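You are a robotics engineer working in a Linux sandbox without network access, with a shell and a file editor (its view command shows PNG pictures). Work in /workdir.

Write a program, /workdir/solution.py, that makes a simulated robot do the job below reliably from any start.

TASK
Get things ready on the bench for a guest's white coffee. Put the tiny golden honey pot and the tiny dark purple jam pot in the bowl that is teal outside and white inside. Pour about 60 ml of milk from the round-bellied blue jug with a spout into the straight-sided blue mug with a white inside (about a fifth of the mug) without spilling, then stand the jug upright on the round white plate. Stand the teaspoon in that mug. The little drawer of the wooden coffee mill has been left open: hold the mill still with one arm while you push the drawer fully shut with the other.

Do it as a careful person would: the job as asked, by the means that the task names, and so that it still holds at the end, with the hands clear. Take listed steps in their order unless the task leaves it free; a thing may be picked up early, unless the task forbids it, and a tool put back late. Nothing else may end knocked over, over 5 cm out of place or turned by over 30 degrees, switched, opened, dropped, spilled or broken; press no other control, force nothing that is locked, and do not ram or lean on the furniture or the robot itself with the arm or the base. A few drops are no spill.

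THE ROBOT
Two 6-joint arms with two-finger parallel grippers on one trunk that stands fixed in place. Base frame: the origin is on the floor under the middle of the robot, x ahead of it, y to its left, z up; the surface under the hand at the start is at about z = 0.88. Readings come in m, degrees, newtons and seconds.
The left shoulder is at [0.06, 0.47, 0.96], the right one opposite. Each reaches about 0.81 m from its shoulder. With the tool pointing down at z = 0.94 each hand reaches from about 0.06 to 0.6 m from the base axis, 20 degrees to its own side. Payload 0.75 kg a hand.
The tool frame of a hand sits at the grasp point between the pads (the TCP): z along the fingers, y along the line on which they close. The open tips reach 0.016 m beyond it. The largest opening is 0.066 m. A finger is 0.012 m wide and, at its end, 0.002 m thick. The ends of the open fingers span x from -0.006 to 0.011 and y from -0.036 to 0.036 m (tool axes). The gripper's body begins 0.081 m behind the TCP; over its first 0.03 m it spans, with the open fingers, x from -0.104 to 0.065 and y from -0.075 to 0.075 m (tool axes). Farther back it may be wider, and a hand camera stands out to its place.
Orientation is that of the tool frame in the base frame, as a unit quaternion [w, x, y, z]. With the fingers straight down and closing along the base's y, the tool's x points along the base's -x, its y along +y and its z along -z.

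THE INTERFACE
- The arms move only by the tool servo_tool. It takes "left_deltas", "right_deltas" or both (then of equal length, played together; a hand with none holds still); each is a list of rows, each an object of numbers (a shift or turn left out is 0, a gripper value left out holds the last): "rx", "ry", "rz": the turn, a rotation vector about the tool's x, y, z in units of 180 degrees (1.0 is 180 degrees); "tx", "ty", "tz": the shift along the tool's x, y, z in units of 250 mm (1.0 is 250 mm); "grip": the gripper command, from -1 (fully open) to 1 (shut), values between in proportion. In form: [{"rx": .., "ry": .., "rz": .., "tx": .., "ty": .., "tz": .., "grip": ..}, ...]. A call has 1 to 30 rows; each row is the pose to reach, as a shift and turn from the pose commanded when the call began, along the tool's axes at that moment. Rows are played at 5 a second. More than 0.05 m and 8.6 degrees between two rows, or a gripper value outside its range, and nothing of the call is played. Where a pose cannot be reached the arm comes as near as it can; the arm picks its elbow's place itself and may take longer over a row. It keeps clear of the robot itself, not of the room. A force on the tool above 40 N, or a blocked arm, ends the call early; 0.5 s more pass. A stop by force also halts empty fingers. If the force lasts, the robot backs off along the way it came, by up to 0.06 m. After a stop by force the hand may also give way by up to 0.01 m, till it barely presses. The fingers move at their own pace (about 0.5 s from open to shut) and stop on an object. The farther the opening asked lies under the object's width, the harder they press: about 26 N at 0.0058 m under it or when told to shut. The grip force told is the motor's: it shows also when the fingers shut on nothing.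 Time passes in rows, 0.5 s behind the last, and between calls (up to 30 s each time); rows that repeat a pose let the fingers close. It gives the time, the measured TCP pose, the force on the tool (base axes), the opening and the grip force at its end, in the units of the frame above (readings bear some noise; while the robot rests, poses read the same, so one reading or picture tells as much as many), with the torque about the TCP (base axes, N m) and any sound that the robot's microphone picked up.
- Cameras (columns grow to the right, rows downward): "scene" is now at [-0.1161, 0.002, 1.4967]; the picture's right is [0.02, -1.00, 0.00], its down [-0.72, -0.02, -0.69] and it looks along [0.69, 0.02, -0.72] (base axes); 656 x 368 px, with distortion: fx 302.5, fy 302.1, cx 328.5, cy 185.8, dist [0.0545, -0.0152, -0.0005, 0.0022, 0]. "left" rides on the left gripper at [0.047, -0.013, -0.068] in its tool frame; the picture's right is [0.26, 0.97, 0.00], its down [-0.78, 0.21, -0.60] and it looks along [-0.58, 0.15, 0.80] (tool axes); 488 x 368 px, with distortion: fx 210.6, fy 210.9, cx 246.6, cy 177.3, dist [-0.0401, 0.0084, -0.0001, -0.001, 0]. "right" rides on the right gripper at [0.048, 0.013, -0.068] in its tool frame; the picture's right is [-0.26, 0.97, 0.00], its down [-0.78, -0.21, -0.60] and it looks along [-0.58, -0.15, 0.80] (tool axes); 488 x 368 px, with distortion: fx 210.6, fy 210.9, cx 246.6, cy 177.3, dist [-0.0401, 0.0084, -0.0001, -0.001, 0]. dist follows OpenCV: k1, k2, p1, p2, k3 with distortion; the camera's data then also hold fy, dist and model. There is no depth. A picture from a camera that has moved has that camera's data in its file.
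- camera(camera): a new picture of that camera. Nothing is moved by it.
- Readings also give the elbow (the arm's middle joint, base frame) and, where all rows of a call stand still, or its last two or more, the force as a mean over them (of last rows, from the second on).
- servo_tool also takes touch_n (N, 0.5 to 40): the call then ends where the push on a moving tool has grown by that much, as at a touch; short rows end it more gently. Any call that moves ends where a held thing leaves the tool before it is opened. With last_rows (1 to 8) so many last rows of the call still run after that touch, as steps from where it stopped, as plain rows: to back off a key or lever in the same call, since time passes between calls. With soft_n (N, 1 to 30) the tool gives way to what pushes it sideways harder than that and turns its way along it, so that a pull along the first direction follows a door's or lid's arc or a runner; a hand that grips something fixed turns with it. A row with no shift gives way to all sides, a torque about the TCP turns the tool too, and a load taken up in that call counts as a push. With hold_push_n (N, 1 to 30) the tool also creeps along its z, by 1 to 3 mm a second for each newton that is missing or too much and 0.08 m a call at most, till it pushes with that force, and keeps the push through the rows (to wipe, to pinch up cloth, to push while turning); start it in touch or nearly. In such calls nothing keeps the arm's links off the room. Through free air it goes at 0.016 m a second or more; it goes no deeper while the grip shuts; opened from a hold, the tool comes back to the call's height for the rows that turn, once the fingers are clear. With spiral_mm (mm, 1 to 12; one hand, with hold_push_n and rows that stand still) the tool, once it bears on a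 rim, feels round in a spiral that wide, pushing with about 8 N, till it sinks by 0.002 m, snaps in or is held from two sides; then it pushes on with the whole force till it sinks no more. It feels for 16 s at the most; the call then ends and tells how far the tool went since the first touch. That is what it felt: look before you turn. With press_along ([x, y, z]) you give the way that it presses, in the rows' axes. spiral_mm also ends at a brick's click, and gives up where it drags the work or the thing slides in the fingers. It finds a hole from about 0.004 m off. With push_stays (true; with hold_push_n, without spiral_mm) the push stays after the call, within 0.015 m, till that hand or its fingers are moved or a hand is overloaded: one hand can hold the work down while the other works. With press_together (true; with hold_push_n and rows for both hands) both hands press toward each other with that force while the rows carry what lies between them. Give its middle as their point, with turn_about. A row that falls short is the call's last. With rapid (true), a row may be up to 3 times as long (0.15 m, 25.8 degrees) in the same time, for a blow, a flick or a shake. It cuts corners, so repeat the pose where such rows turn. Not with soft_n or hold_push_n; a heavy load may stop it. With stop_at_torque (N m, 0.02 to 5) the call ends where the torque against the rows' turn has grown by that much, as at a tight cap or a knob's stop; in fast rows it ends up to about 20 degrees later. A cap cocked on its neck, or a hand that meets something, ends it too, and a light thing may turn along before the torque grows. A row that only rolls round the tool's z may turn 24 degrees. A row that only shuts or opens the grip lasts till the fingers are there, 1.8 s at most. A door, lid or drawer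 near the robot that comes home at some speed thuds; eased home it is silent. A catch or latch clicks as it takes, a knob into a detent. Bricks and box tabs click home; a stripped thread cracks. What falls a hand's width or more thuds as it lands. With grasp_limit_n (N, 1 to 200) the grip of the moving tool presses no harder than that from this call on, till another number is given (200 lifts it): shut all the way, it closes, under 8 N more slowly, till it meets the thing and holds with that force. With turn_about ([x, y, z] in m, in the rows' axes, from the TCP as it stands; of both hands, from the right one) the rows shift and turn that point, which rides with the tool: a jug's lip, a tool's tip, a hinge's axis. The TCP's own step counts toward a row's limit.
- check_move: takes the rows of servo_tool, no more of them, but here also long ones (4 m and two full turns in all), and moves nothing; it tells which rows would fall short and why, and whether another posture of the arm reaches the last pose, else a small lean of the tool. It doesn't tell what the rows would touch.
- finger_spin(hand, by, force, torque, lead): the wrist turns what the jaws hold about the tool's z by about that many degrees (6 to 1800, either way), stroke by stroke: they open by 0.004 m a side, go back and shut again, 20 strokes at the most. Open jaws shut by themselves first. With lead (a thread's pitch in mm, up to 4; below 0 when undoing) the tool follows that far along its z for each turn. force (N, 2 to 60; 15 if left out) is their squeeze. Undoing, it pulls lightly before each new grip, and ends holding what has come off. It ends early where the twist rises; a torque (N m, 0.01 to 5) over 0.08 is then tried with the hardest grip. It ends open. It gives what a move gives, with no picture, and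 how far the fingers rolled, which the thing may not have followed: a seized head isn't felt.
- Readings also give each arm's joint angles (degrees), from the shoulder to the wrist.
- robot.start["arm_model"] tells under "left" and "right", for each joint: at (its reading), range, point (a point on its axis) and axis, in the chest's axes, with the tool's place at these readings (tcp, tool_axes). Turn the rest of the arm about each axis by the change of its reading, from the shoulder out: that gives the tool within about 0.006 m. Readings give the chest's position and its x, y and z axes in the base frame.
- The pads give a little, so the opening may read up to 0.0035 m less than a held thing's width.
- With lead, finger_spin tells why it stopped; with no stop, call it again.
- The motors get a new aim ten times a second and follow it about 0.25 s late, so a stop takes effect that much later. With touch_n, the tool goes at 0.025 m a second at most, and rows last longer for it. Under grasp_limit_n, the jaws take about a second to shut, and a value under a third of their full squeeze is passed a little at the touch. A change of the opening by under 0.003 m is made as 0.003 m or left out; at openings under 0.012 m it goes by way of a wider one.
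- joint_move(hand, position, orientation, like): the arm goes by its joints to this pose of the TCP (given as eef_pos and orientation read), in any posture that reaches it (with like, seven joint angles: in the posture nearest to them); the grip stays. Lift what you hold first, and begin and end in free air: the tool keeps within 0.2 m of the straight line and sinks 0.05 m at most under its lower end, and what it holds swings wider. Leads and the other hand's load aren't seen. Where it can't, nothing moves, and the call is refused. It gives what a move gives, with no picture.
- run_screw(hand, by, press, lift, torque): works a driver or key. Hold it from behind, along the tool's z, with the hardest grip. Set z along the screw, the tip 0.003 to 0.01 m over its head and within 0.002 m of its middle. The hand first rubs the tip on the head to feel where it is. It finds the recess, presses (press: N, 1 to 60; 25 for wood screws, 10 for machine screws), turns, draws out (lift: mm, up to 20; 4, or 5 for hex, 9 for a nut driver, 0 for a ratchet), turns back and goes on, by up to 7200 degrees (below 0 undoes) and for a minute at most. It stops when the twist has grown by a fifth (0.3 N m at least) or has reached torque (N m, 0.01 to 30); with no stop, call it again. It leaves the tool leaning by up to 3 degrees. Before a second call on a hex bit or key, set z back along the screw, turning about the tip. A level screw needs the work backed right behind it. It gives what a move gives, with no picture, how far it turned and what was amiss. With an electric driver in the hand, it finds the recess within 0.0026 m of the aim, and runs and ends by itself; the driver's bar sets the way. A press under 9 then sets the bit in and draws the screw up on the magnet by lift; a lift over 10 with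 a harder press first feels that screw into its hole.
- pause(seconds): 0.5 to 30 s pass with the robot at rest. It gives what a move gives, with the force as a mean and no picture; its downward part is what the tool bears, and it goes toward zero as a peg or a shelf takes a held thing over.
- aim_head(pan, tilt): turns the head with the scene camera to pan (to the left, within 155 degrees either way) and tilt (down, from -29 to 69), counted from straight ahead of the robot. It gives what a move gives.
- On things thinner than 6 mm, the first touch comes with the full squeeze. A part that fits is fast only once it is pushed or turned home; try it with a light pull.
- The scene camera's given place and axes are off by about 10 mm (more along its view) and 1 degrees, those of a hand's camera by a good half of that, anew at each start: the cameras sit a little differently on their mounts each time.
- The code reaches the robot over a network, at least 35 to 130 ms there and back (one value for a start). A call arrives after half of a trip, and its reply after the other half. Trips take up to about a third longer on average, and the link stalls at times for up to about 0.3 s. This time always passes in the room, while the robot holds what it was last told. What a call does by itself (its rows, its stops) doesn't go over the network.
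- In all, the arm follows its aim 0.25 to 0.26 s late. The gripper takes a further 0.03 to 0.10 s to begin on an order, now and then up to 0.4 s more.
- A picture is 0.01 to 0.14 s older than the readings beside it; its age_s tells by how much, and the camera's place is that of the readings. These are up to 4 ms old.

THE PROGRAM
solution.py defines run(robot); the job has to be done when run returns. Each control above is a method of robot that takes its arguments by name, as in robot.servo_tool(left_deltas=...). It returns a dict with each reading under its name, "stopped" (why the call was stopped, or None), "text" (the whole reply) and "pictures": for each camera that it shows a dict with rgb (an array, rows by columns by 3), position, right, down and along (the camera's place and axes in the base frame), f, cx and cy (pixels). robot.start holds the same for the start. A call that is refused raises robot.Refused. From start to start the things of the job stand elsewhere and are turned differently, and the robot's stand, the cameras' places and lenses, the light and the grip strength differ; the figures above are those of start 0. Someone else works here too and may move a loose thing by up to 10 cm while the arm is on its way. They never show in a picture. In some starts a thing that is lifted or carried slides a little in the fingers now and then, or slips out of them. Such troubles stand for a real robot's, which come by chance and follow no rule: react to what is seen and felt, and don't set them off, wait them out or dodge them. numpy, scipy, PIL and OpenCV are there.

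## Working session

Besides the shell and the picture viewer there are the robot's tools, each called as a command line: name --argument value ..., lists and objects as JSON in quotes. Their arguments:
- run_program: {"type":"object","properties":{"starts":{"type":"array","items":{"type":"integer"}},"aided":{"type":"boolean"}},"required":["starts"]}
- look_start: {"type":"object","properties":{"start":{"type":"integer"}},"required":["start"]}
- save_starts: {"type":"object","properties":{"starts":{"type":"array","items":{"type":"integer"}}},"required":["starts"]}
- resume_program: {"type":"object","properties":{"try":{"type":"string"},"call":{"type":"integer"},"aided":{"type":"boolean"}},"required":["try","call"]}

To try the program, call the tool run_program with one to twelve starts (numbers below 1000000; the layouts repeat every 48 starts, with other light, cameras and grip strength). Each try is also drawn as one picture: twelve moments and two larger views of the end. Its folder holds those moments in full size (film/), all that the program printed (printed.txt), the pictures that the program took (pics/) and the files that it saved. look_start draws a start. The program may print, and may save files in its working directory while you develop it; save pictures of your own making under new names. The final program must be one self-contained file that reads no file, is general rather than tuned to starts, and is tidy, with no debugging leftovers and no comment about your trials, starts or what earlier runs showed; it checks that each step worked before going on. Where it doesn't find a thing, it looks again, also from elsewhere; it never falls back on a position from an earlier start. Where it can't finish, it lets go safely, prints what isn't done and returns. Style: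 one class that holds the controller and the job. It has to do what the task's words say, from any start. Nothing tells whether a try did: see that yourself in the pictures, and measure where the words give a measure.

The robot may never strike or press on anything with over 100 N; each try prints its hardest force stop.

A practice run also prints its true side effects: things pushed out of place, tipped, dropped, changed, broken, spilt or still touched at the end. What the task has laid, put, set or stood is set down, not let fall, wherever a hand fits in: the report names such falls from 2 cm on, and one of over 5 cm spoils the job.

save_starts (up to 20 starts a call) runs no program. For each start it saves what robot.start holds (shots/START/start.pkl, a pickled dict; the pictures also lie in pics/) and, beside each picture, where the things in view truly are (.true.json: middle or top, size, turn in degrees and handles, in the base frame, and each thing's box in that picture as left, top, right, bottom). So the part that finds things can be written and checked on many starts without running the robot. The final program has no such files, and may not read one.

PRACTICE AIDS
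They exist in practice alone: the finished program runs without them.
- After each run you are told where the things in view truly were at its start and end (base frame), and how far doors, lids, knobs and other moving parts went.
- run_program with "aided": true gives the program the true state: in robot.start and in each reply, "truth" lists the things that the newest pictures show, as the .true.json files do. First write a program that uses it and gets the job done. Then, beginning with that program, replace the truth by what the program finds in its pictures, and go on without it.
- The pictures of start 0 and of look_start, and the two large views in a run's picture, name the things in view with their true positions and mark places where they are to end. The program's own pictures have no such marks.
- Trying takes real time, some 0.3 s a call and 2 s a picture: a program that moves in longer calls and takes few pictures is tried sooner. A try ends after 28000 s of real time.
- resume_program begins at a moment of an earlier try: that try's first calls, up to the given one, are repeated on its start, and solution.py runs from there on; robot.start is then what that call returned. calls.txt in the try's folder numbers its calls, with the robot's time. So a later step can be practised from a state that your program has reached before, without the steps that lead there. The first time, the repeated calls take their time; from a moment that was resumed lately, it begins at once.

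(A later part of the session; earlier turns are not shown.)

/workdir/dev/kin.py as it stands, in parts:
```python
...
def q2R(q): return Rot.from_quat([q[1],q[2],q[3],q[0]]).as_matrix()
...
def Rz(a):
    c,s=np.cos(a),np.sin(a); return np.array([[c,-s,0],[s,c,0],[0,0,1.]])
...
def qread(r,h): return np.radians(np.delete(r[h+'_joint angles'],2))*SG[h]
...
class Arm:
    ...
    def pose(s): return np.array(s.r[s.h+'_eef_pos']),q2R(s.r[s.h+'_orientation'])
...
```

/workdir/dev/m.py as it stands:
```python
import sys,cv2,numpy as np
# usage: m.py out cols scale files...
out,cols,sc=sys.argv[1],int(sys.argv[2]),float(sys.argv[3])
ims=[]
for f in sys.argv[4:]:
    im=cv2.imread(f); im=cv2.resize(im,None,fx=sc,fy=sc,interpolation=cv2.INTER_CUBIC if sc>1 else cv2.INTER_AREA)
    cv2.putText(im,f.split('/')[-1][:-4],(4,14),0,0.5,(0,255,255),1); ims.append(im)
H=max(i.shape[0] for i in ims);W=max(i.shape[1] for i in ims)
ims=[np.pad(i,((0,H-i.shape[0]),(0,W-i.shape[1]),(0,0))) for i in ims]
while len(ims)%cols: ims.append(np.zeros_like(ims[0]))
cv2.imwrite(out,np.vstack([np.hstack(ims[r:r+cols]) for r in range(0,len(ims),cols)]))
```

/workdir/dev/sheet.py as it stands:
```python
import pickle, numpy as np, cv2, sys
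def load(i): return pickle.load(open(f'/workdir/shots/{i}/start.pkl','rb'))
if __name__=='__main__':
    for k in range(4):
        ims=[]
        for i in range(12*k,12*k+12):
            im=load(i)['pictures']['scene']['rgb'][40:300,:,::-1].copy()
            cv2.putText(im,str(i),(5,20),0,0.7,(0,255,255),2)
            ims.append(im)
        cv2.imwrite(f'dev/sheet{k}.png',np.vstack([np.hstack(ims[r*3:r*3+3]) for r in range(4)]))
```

View /workdir/dev/v.png

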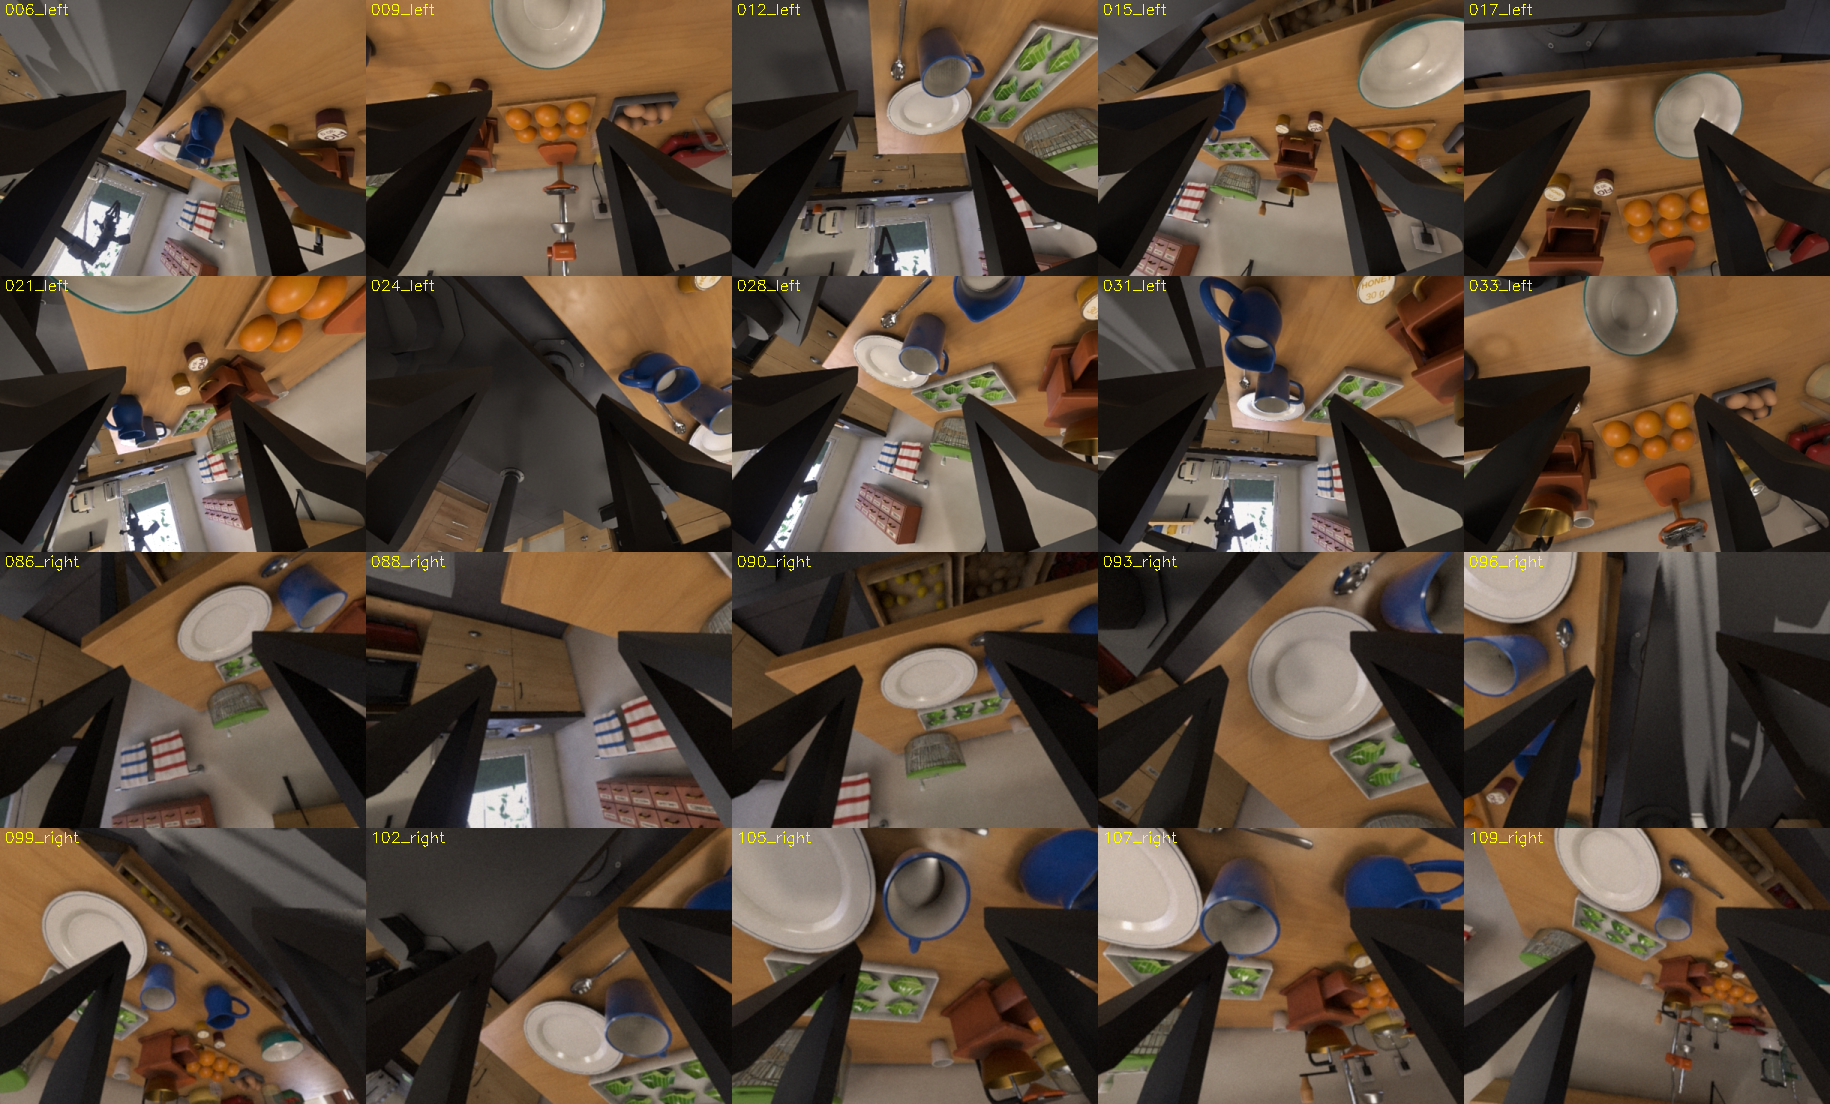

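```bash
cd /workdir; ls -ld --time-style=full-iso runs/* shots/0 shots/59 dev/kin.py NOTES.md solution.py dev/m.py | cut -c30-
cat > dev/boxcal.py <<'E'
import sys,pickle; sys.path.insert(0,'/workdir/dev')
from kin import *
from scipy.optimize import least_squares
ang=np.linspace(0,2*np.pi,48,endpoint=False)
def ring(c,r,z): return np.c_[c[0]+r*np.cos(ang),c[1]+r*np.sin(ang),np.full(48,z)]
def proj(pic,P,C=None,M=None):
    C=pic['position'] if C is None else C
    M=np.array([pic['right'],pic['down'],pic['along']]) if M is None else M
    X=(P-C)@M.T; x,y=X[:,0]/X[:,2],X[:,1]/X[:,2]; k1,k2,p1,p2,k3=pic['dist']; r2=x*x+y*y; k=1+k1*r2+k2*r2*r2
    return np.c_[pic['cx']+pic['f']*(x*k+2*p1*x*y+p2*(r2+2*x*x)),pic['cy']+pic['fy']*(y*k+p1*(r2+2*y*y)+2*p2*x*y)]
def shape(t):
    n=t['name']
    if 'centre' not in t: return None
    c=t['centre']
    if n in('small honey pot','small jam pot'): return np.r_[ring(c,.0195,.881),ring(c,.0205,.921),ring(c,.0205,.912)]
    if n=='orange half': return np.concatenate([ring(c,.037*np.cos(a),.894+.036*np.sin(a)) for a in np.linspace(0,1.5,8)])
    if n=='plate': return np.r_[ring(c,t['size'][0]/2,t['foot_top_z'][1]-.002)]
def campose(pic,truth,Rt,pt,verbose=False):
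    O=[(shape(t),t['box'],t['name']) for t in truth if 'box' in t and shape(t) is not None]
    H,W=pic['rgb'].shape[:2]; M0=np.array([pic['right'],pic['down'],pic['along']])
    def f(x):
        D=Rot.from_rotvec(x[:3]).as_matrix(); C=pt+D@(pic['position']-pt)+x[3:]; M=M0@D.T; r=[]
        for P,b,n in O:
            u=proj(pic,P,C,M); bb=np.r_[u.min(0),u.max(0)]
            r+=[bb[k]-b[k] for k in range(4) if 1<b[k]<(W,H)[k%2]-2]
        return np.r_[r,x[:3]/.1,x[3:]/.01]
    s=least_squares(f,np.zeros(6),loss='soft_l1',x_scale=.01)
    return s.x,s.fun[:-6],len(O),np.sqrt(np.diag(np.linalg.inv(s.jac.T@s.jac)))
if __name__=='__main__':
  for run in sys.argv[1:]:
    log,shots=pickle.load(open(f'/workdir/runs/{run}/log.pkl','rb'))
    for h,r,dq,c in shots:
        pic=c['pictures'][h or 'scene']
        pt,Rt=(np.array(r[h+'_eef_pos']),q2R(r[h+'_orientation'])) if h else (pic['position'],np.eye(3))
        x,res,n,sd=campose(pic,c['truth'],Rt,pt)
        if n>=3 and np.degrees(sd[:3]).max()<1.5: print(h,n,'base',np.round(np.degrees(x[:3]),1),'tool',np.round(np.degrees(Rt.T@x[:3]),1),np.round(x[3:]*1e3,0),'res %.1f'%res.std(),np.round(np.degrees(sd[:3]),1), None if not h else (np.round(np.degrees(qread(r,h))).astype(int),np.sign(dq).astype(int)))
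E
python3 dev/boxcal.py 006_start37 006_start13 | sed 's/array//g; s/  */ /g'
```

```text
 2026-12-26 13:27:33.997397122 +0000 NOTES.md
 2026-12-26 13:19:18.718703522 +0000 dev/kin.py
 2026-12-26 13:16:25.330831585 +0000 dev/m.py
 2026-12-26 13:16:03.886695304 +0000 runs/004_start0
 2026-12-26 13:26:36.030721967 +0000 runs/005_start0
 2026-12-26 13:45:31.270769850 +0000 runs/006_start13
 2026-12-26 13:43:15.030764103 +0000 runs/006_start37
 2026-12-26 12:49:32.106628166 +0000 shots/0
 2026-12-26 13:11:18.122683251 +0000 shots/59
 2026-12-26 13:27:34.001335425 +0000 solution.py
```

```bash
cd /workdir
python3 - <<'E'
import sys,pickle; sys.path.insert(0,'/workdir/dev')
log,shots=pickle.load(open('/workdir/runs/006_start37/log.pkl','rb'))
for s in shots[:6]: print(s[0],[(t['name'],t.get('box')) for t in s[3]['truth']])
E
ls runs/006_start37/pics | head -20
```

```text
None [('small honey pot', None), ('bowl', None), ('small jam pot', None), ('milk jug', None), ('blue mug', None), ('plate', None), ('coffee mill', None), ('coffee mill drawer', None), ('teaspoon', None), ('mug', None), ('teal breakfast bowl', None), ('plate', None), ('orange half', None), ('orange half', None), ('egg', None), ('orange half', None)]
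left [('small honey pot', None), ('bowl', None), ('small jam pot', None), ('milk jug', None), ('blue mug', None), ('plate', None), ('coffee mill', None), ('coffee mill drawer', None), ('teaspoon', None), ('teal breakfast bowl', None), ('plate', None), ('orange half', None), ('orange half', None), ('lettuce leaf', None), ('orange half', None), ('coffee mill crank', None)]
left [('small honey pot', None), ('bowl', None), ('small jam pot', None), ('milk jug', None), ('blue mug', None), ('plate', None), ('coffee mill', None), ('coffee mill drawer', None), ('teaspoon', None), ('teal breakfast bowl', None), ('orange half', None), ('orange half', None), ('plate', None), ('orange half', None), ('fruit board', None), ('egg', None)]
left [('small honey pot', None), ('bowl', None), ('small jam pot', None), ('milk jug', None), ('blue mug', None), ('plate', None), ('coffee mill', None), ('coffee mill drawer', None), ('teaspoon', None), ('coffee mill crank', None), ('plate', None), ('lettuce leaf', None), ('lettuce leaf', None), ('tray of washed lettuce', None), ('lettuce leaf', None), ('lettuce leaf', None)]
left [('small honey pot', None), ('bowl', None), ('small jam pot', None), ('milk jug', None), ('blue mug', None), ('plate', None), ('coffee mill', None), ('coffee mill drawer', None), ('teaspoon', None), ('teal breakfast bowl', None), ('plate', None), ('orange half', None), ('lettuce leaf', None), ('orange half', None)]
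left [('small honey pot', None), ('bowl', None), ('small jam pot', None), ('milk jug', None), ('blue mug', None), ('plate', None), ('coffee mill', None), ('coffee mill drawer', None), ('teaspoon', None), ('teal breakfast bowl', None), ('plate', None), ('orange half', None), ('orange half', None), ('orange half', None), ('fruit board', None), ('coffee mill crank', None)]
000_left.json
000_left.png
000_right.json
000_right.png
000_scene.json
000_scene.png
004_scene.json
004_scene.png
006_left.json
006_left.png
009_left.json
009_left.png
012_left.json
012_left.png
015_left.json
015_left.png
017_left.json
017_left.png
021_left.json
021_left.png
```

```bash
cd /workdir; cat > dev/boxcal2.py <<'E'
from boxcal import *
import json
from sheet import load
out={}
for cam in ['scene','left','right']:
  X=[]
  for i in range(60):
    s=load(i); pic=s['pictures'][cam]; truth=json.load(open(f'/workdir/shots/{i}/pics/000_{cam}.true.json'))['things']
    h=cam
    pt,Rt=(np.array(s[h+'_eef_pos']),q2R(s[h+'_orientation'])) if h!='scene' else (pic['position'],np.eye(3))
    x,res,n,sd=campose(pic,truth,Rt,pt)
    if n>=3:
        X.append(np.r_[np.degrees(x[:3]),x[3:]*1e3])
        if cam!='scene' and len(X)<25: print(cam,i,n,np.round(np.degrees(x[:3]),1),np.round(x[3:]*1e3,0),'res %.1f'%res.std(),np.round(res.mean(),1),np.round(np.degrees(sd[:3]),1),np.round(sd[3:]*1e3),s[h+'_joint angles'][0])
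  if X: print(cam,len(X),'mean',np.round(np.mean(X,0),1),'sd',np.round(np.std(X,0),1))
E
cd dev; python3 boxcal2.py
```

```text
scene 59 mean [-0.1  0.3  0.2  2.1  0.3  2. ] sd [0.7 0.7 0.7 7.9 2.8 8. ]
left 0 4 [-2.6  0.6  0.4] [4. 0. 1.] res 0.4 -0.0 [1.2 1.2 0.6] [5. 6. 6.] 49.6
left 1 4 [-3.3 -3.1 -1.6] [-8. 22. 16.] res 16.6 -1.5 [2.8 1.3 1.8] [ 7. 19.  8.] 59.5
left 3 4 [-1.3 -1.9  0.1] [-4. -8.  7.] res 0.3 0.0 [0.5 0.9 0.3] [4. 3. 3.] 60.0
left 4 5 [ 0.5 -3.6 -4.7] [-17.   4.   7.] res 10.3 -1.5 [1.2 1.3 1.1] [7. 8. 8.] 59.8
left 5 5 [-0.7 -0.8 -2.8] [-3.  8. 11.] res 16.3 -1.4 [1.5 1.3 0.9] [ 5.  8. 10.] 49.8
left 6 3 [-0.7  2.  -2.6] [-4. -1. -5.] res 13.4 4.0 [0.9 1.5 0.5] [6. 6. 7.] 59.9
left 7 3 [ 9.2 -4.4 -3.7] [  7. -12.  -7.] res 24.0 7.5 [2.1 1.9 1. ] [11. 15. 12.] 59.5
left 8 4 [-1.7  0.5  1.7] [ -7. -10.  -0.] res 0.5 -0.0 [1.4 1.1 0.4] [5. 7. 6.] 59.6
left 10 4 [-4.4 -1.6 -0.1] [-6.  6. -9.] res 6.7 -0.8 [1.2 1.1 1. ] [5. 7. 7.] 49.8
left 11 5 [-2.3  0.2 -3.9] [ 9. 35. 16.] res 21.0 -2.3 [2.3 2.2 0.6] [ 8. 11. 14.] 59.9
left 12 3 [-0.4  2.7 -3.2] [-7.  1.  4.] res 13.2 2.6 [1.2 1.5 1.3] [6. 6. 8.] 59.5
left 15 4 [-42.8  12.6   4.2] [ 47. 244.  39.] res 8.5 0.0 [9.6 2.  1.7] [12. 54. 25.] 60.2
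left 16 3 [ 0.7  2.9 -0.1] [3. 1. 5.] res 0.4 0.0 [1.6 1.2 0.7] [6. 8. 7.] 59.7
left 17 3 [-0.9 -1.5  1. ] [-3.  0.  2.] res 0.3 0.0 [1.6 1.  0.6] [5. 8. 5.] 59.5
left 18 3 [ 0.7 -1.3 -4.6] [ -8.   3. -18.] res 10.5 3.2 [1.  2.2 0.7] [ 9.  9. 12.] 59.7
left 19 4 [-0.8  1.5 -0.5] [ 2. -1. -4.] res 0.3 0.0 [1.1 0.7 0.4] [4. 6. 4.] 59.7
left 20 4 [ 0.9  1.2 -0.6] [-4.  1. 13.] res 5.0 -0.8 [1.3 1.6 0.8] [ 6.  7. 10.] 59.5
left 21 4 [-1.4  0.5  0. ] [-8.  0.  7.] res 0.2 0.0 [1.2 1.2 0.4] [5. 6. 5.] 49.7
left 22 5 [-0.   2.4 -4.6] [-7.  9.  7.] res 12.0 -2.3 [1.3 1.4 0.8] [6. 8. 8.] 49.3
left 23 3 [ 0.5 -2.7  2. ] [13. -0. -3.] res 0.3 0.0 [1.8 1.2 0.5] [5. 8. 6.] 49.3
left 24 5 [-23.    6.5  -5.1] [ -7. 147.  81.] res 14.8 -1.8 [11.3  1.9  2.4] [11. 79. 19.] 60.1
left 25 4 [-2.4  0.7 -3.8] [  9.   5. -17.] res 0.4 0.0 [1.2 1.4 0.4] [6. 6. 5.] 49.7
left 26 5 [-4.3  0.3 -3.1] [ 5. 26.  7.] res 16.0 -0.8 [2.2 1.3 0.7] [ 6. 12.  7.] 59.5
left 27 3 [-4.4  1.1  1.7] [-10.   1.  -2.] res 8.9 2.7 [0.9 1.4 0.4] [6. 5. 7.] 59.7
left 52 mean [-2.3 -0.1 -1.4 -0.3 15.4  4. ] sd [ 7.7  2.8  2.9 13.1 43.1 16.7]
right 2 3 [ 1.7 -0.1 -0.9] [ 0. -9.  7.] res 5.6 0.7 [0.9 1.1 0.5] [ 6. 10.  3.] 59.5
right 3 3 [-0.1  0.1  3.9] [-1. -7. -6.] res 5.0 -0.5 [0.6 1.1 0.2] [5. 4. 2.] 60.1
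right 4 3 [ 0.1 -2.1 -0.9] [ 6.  3. -2.] res 9.3 2.0 [0.5 0.9 0.3] [4. 4. 3.] 59.6
right 9 3 [ 0.5 -0.3  1.2] [-4.  3. 12.] res 0.4 -0.0 [0.5 0.9 0.2] [5. 4. 2.] 49.3
right 11 4 [-0.6  0.2 -2.5] [ -5. -16.  -9.] res 9.9 1.0 [0.6 0.9 0.2] [4. 5. 3.] 59.9
right 12 3 [ 2.   1.9 -2.1] [-8. -1.  9.] res 1.8 0.2 [0.5 0.8 0.3] [4. 5. 3.] 60.0
right 13 3 [ 0.7 -2.4 -0.8] [-4.  2. -2.] res 0.5 -0.0 [0.5 1.  0.2] [5. 4. 1.] 49.5
right 15 3 [-2.9 -0.9 -3.4] [  3.  -9. -11.] res 5.2 0.7 [0.8 1.1 0.3] [5. 6. 2.] 59.7
right 16 3 [-0.1 -2.6  2.4] [-9.  8. 16.] res 0.5 0.0 [0.5 1.2 0.2] [6. 5. 2.] 59.8
right 17 3 [-0.7  0.3  1.5] [ -6. -15.  -2.] res 11.1 0.5 [0.5 1.1 0.2] [6. 4. 3.] 59.9
right 19 3 [ 2.1 -1.7  1.5] [-11.  -4.  20.] res 3.6 -0.7 [0.6 1.3 0.3] [7. 5. 2.] 59.9
right 21 4 [ 0.9 -0.6  1. ] [-6. -3.  2.] res 4.2 0.7 [1.2 0.9 0.6] [6. 8. 8.] 60.2
right 23 3 [-2.4 -2.8  3.7] [-6.  2.  1.] res 0.3 -0.0 [0.4 0.8 0.2] [4. 4. 2.] 59.9
right 30 3 [ 1.6  0.1 -5.5] [-1. -3.  2.] res 3.1 0.9 [0.6 0.7 0.3] [4. 5. 2.] 59.5
right 32 4 [-3.7 -4.   0.1] [-13.  -3.   3.] res 12.0 -0.0 [1.6 1.5 0.9] [10.  9.  9.] 59.8
right 33 3 [-1.6  0.4  2.4] [ 4. -5. -7.] res 0.4 -0.0 [0.5 0.9 0.2] [5. 4. 2.] 49.6
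right 39 4 [-1.1 -2.5  1. ] [-1. -3. -8.] res 5.5 0.3 [0.4 0.7 0.2] [3. 4. 2.] 59.9
right 40 4 [-0.6 -1.   0.4] [-3. -3.  0.] res 7.0 0.5 [0.4 0.7 0.2] [3. 3. 2.] 60.1
right 41 4 [-1.1 -2.7 -4.7] [-2.  2. -4.] res 0.7 0.1 [0.4 0.5 0.2] [3. 4. 2.] 60.2
right 42 3 [-0.9  0.9  2.3] [  4.  -4. -11.] res 2.7 0.5 [0.7 1.1 0.3] [5. 6. 3.] 60.0
right 50 3 [-0.4 -2.4 -1.7] [-19.   1.  -0.] res 3.0 -0.3 [0.6 2.  0.4] [9. 5. 4.] 49.8
right 52 3 [ 0.4 -4.5  0.1] [-10.   1.   2.] res 5.9 1.3 [0.5 1.3 0.3] [7. 5. 4.] 59.9
right 55 3 [-2.8  1.5 -6.5] [-12.  -1.  26.] res 6.3 2.2 [0.9 1.6 0.7] [ 8.  9. 10.] 59.9
right 56 4 [ 0.5  2.4 -7.8] [-14.  -0.  16.] res 8.6 0.1 [1.9 1.9 1.6] [14.  9. 15.] 59.8
right 25 mean [-0.3 -0.9 -0.6 -4.6 -2.7  2.3] sd [1.5 1.8 3.  6.3 5.3 9.5]
```

```bash
cd /workdir/dev
cat > crops.py <<'E'
from boxcal import *
import cv2
def allshots():
    S=[]
    for run in ['006_start37','006_start13']:
        log,shots=pickle.load(open(f'/workdir/runs/{run}/log.pkl','rb'))
        T={}
        for s in shots:
            for t in s[3]['truth']:
                if 'centre' in t: T[t['name']]=t
        for k,(h,r,dq,c) in enumerate(shots): S.append((run[-2:]+'_%d'%k,h,r,c['pictures'][h or 'scene'],T))
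    return S
if __name__=='__main__':
    name=sys.argv[1]; rad=float(sys.argv[2]); out=[]
    for tag,h,r,pic,T in allshots():
        c=np.array(T[name]['centre']); d=(c-pic['position'])@pic['along']
        if d<.05: continue
        u=proj(pic,c[None])[0]; s=rad*210/d
        if not(30<u[0]<460 and 20<u[1]<(240 if 150<u[0]<340 else 130)): continue
        M=np.array([[150/s,0,150-u[0]*150/s],[0,150/s,150-u[1]*150/s]])
        im=cv2.warpAffine(pic['rgb'][:,:,::-1],M,(300,300),flags=cv2.INTER_CUBIC)[::-1,::-1].copy()
        im=(255*(im/255.)**.75).astype(np.uint8)
        cv2.putText(im,tag,(3,14),0,.5,(0,255,255),1); out.append((d,im))
    out=[i for d,i in sorted(out,key=lambda x:x[0])][:int(sys.argv[3])]
    while len(out)%5: out.append(out[0]*0)
    cv2.imwrite('v.png',np.vstack([np.hstack(out[i:i+5]) for i in range(0,len(out),5)]))
E
python3 crops.py 'milk jug' 0.09 15; cp v.png v1.png;  python3 crops.py 'coffee mill' 0.2 15
```

```text
(no output)
```

View /workdir/dev/v1.png

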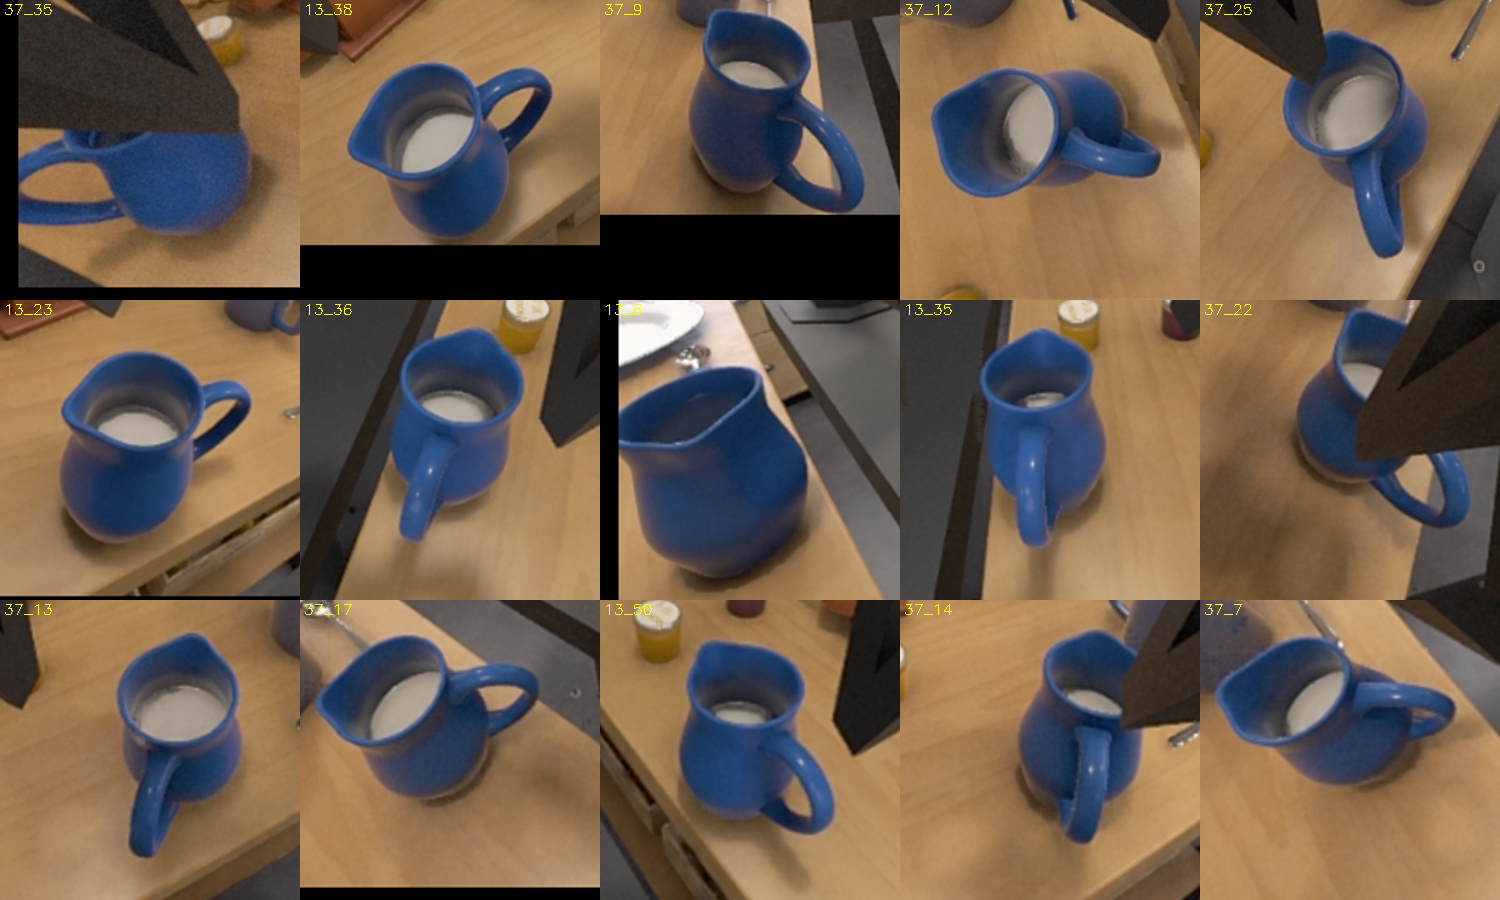

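View /workdir/dev/v.png

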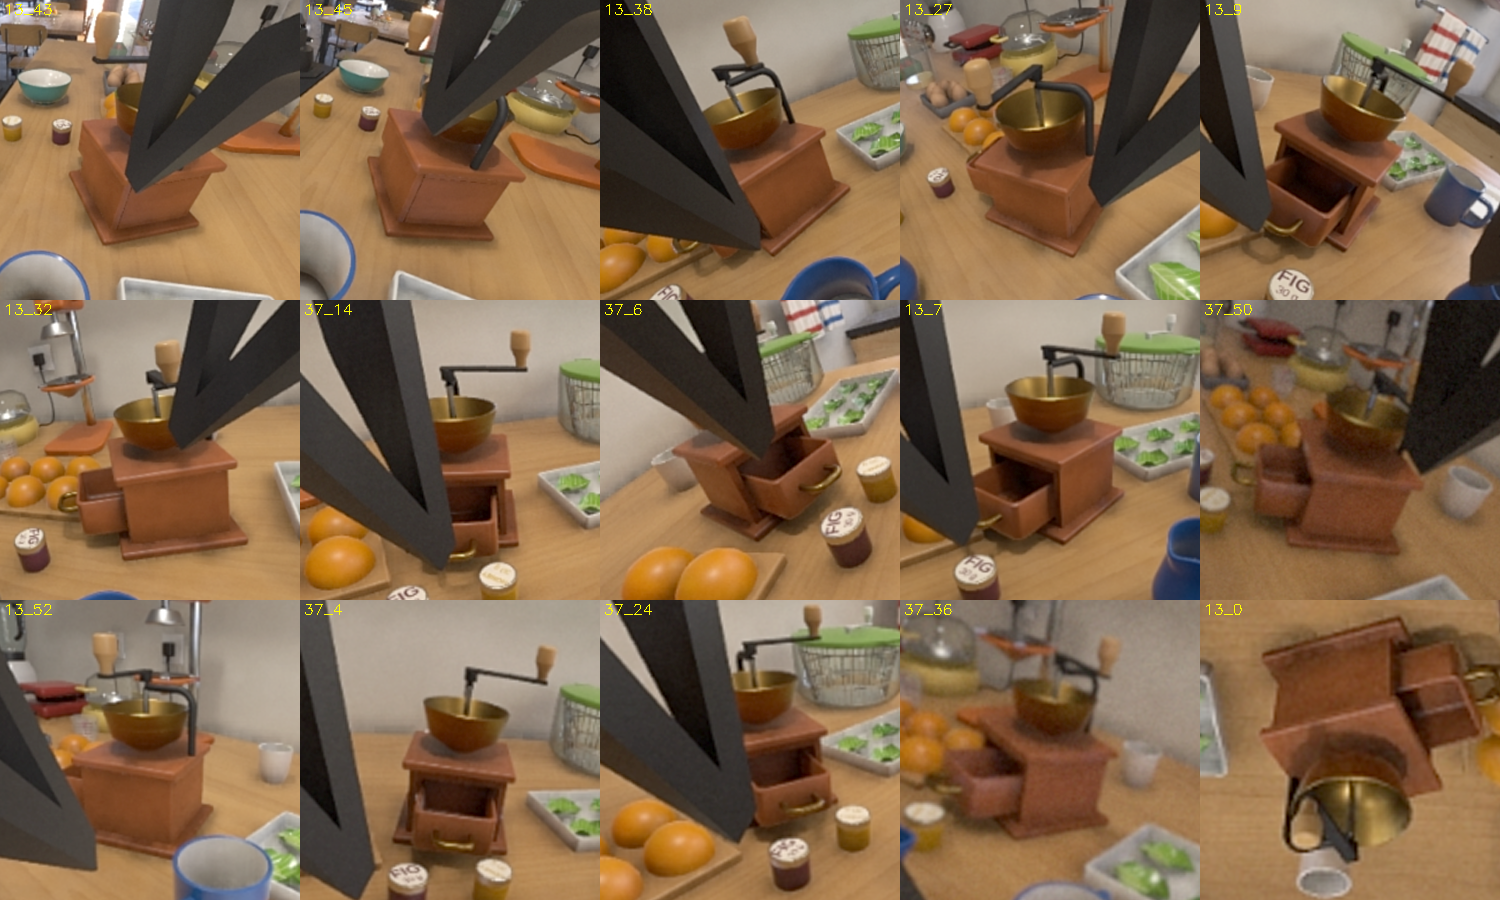

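```bash
cd /workdir/dev; python3 - <<'E'
from crops import *
T=allshots()[0][4]
for n,t in T.items(): print(n,t['centre'],t.get('size'),t.get('yaw'),t.get('foot_top_z'),t.get('handles'))
E
cat > shapes0.py <<'E'
import numpy as np
ANG=np.linspace(0,2*np.pi,32,endpoint=False)
def ring(r,z,x=0): return np.c_[x+r*np.cos(ANG),r*np.sin(ANG),np.full(len(ANG),z)]
def lathe(col,prof): return [(col,np.r_[ring(*a),ring(*b)]) for a,b in zip(prof,prof[1:])]
def box(col,x0,x1,y0,y1,z0,z1): return [(col,np.array([[x,y,z] for x in(x0,x1) for y in(y0,y1) for z in(z0,z1)],float))]
BALL=np.array([[np.cos(a)*np.cos(b),np.sin(a)*np.cos(b),np.sin(b)] for b in(-.8,0,.8) for a in ANG[::4]]+[[0,0,1],[0,0,-1]])
def tube(col,path,r): return [(col,np.r_[np.array(a)+BALL*r,np.array(b)+BALL*r]) for a,b in zip(path,path[1:])]
P0=dict(
 jug=[24,31,36,37.5,36,31,28,26.5,27,29, 10,.5,0, 27,80, 50,85, 67,72, 71,55, 60,33, 37,22, 5,5.5],
 mug=[36,38,38,35, 38,70, 58,73, 70,60, 70,42, 58,25, 38,20, 4,5],
 bowl=[32,45,60,68,71,68,62],
 plate=[80,110,22,18],
 honey=[19,19.5,20.5,32,19],
 mill=[75,10,62,100,70,110, 20,112, 42,132, 52,160, 45,15,75,122, 148],
 spoon=[-70,25,4,3,45,25,14.5,9,6,9],
)
JZ=[0,8,20,33,46,60,70,80,90,100]
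def build(name,p,opened=60):
    if name=='jug':
        rings=[]
        for r,z in zip(p[:10],JZ):
            g=ring(r,z); lift=np.exp(-((ANG-np.pi)/p[11])**2)*max(0,(z-70)/30)**2
            g[:,:2]*=(1+p[10]*lift/r)[:,None]; g[:,2]+=p[12]*lift; rings.append(g)
        S=[('blue',np.r_[a,b]) for a,b in zip(rings,rings[1:])]
        S=tube('blue',[(p[i],0,p[i+1]) for i in range(13,25,2)],np.array([p[25],p[26],p[25]]))+S+[('any',ring(25,100))]
    if name=='mug':
        S=tube('blue',[(p[i],0,p[i+1]) for i in range(4,16,2)],np.array([p[16],p[17],p[16]]))+lathe('blue',[(p[0],0),(p[1],6),(p[2],87.5)])+[('white',ring(p[3],87.5))]
    if name=='bowl': S=lathe('teal',list(zip(p[:5],[0,12,28,45,p[6]])))+[('white',ring(p[5],p[6]))]
    if name=='plate': S=[('white',np.r_[ring(p[1],p[2]),ring(p[1],p[3])])]
    if name in('honey','jam'): S=lathe('gold' if name=='honey' else 'purple',[(p[0],1),(p[1],p[3])])+lathe('any',[(p[2],p[3]),(p[2],40.5)])+[('white',ring(p[4],41))]
    if name=='mill':
        S=box('wood',-p[0],p[0],-p[0],p[0],0,p[1])+box('wood',-p[2],p[2],-p[2],p[2],p[1],p[3])
        S+=box('wood',-p[12],p[12],-p[15]+60-opened,-60,p[13],p[14])
        S+=tube('any',[(-20,-p[15]+60-opened,50),(-20,-p[16]+60-opened,50),(20,-p[16]+60-opened,50),(20,-p[15]+60-opened,50)],4)
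        S+=box('wood',-p[4],p[4],-p[4],p[4],p[3],p[5])+lathe('gold',[(p[6],p[7]),(p[8],p[9]),(p[10],p[11])])
        S+=tube('any',[(0,60,110),(0,60,180),(0,0,188),(0,0,198),(85,0,198)],7)+tube('any',[(85,0,210),(85,0,235)],13)
    if name=='spoon':
        S=[('steel',np.array([[p[0],-p[2],p[7]],[p[0],p[2],p[7]],[p[1],-p[3],p[8]],[p[1],p[3],p[8]]]))]
        e=ring(1,p[9]); e[:,0]=p[4]+e[:,0]*p[5]; e[:,1]*=p[6]; S+=[('steel',e)]
    return [(c,v/1000) for c,v in S]
NAMES={'jug':'milk jug','mug':'blue mug','bowl':'teal breakfast bowl','plate':'plate','honey':'small honey pot','jam':'small jam pot','mill':'coffee mill','spoon':'teaspoon'}
def truepose(name,T):
    t=T[NAMES[name]]; a=np.radians(t['yaw']); off={'jug':.019,'mug':.0195}.get(name,0)
    return np.array([t['centre'][0]-off*np.cos(a),t['centre'][1]-off*np.sin(a),a])
E
cat > col0.py <<'E'
from boxcal import *
from shapes0 import *
import json,cv2
from sheet import load
P0['jam']=P0['honey']; P0['plate']=[80,115,22,18]
def world(v,pose): return v@Rz(pose[2]).T+[pose[0],pose[1],.88]
out=[]
for i in (0,13,9,14):
    s=load(i); pic=s['pictures']['scene']; truth=json.load(open(f'/workdir/shots/{i}/pics/000_scene.true.json'))['things']
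    x,res,n,sd=campose(pic,truth,np.eye(3),pic['position'])
    D=Rot.from_rotvec(x[:3]).as_matrix(); C=pic['position']+x[3:]; M=np.array([pic['right'],pic['down'],pic['along']])@D.T
    T={t['name']:t for t in truth if 'centre' in t}
    im=cv2.resize(pic['rgb'][:,:,::-1],None,fx=3,fy=3,interpolation=cv2.INTER_CUBIC)
    for n in NAMES:
        if NAMES[n] not in T: continue
        m=np.zeros(im.shape[:2],np.uint8)
        for c,v in build(n,P0[n]):
            u=proj(pic,world(v,truepose(n,T)),C,M)*3
            cv2.fillConvexPoly(m,cv2.convexHull(np.int32(u)),255)
        cv2.drawContours(im,cv2.findContours(m,cv2.RETR_LIST,cv2.CHAIN_APPROX_NONE)[0],-1,(0,255,0),1)
    out.append(im[250:850,300:1750])
cv2.imwrite('v.png',np.vstack(out[:2]))
E
python3 col0.py
```

```text
small honey pot [0.462, 0.137, 0.9] [0.041, 0.041, 0.041] 35.0 [0.88, 0.921] None
small jam pot [0.467, 0.228, 0.9] [0.041, 0.041, 0.041] -75.0 [0.88, 0.921] None
milk jug [0.321, 0.067, 0.93] [0.115, 0.075, 0.1] 137.0 [0.88, 0.98] [[0.282, 0.104, 0.944]]
blue mug [0.406, -0.096, 0.924] [0.115, 0.076, 0.088] 2.0 [0.88, 0.968] [[0.456, -0.094, 0.93]]
coffee mill [0.637, 0.122, 0.978] [0.15, 0.15, 0.196] -110.0 [0.88, 1.076] None
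coffee mill drawer [0.57, 0.146, 0.921] None None None [[0.498, 0.173, 0.93]]
teaspoon [0.32, -0.1, 0.887] [0.14, 0.029, 0.014] -90.0 [0.88, 0.894] [[0.32, -0.081, 0.887]]
teal breakfast bowl [0.332, 0.402, 0.911] [0.144, 0.14, 0.063] 99.0 [0.88, 0.943] None
plate [0.41, -0.26, 0.891] [0.22, 0.22, 0.022] 0.0 [0.88, 0.902] None
orange half [0.579, 0.371, 0.912] [0.074, 0.074, 0.036] -67.0 [0.894, 0.93] None
egg [0.579, 0.602, 0.91] [0.043, 0.043, 0.056] 161.0 [0.868, 0.951] None
lettuce leaf [0.578, -0.17, 0.894] [0.08, 0.056, 0.019] -89.0 [0.884, 0.903] None
coffee mill crank [0.616, 0.065, 1.101] None None None [[0.608, 0.042, 1.116]]
fruit board [0.62, 0.37, 0.887] [0.26, 0.17, 0.014] -90.0 [0.88, 0.894] None
tray of washed lettuce [0.615, -0.17, 0.892] [0.29, 0.16, 0.025] -90.0 [0.88, 0.905] None
```

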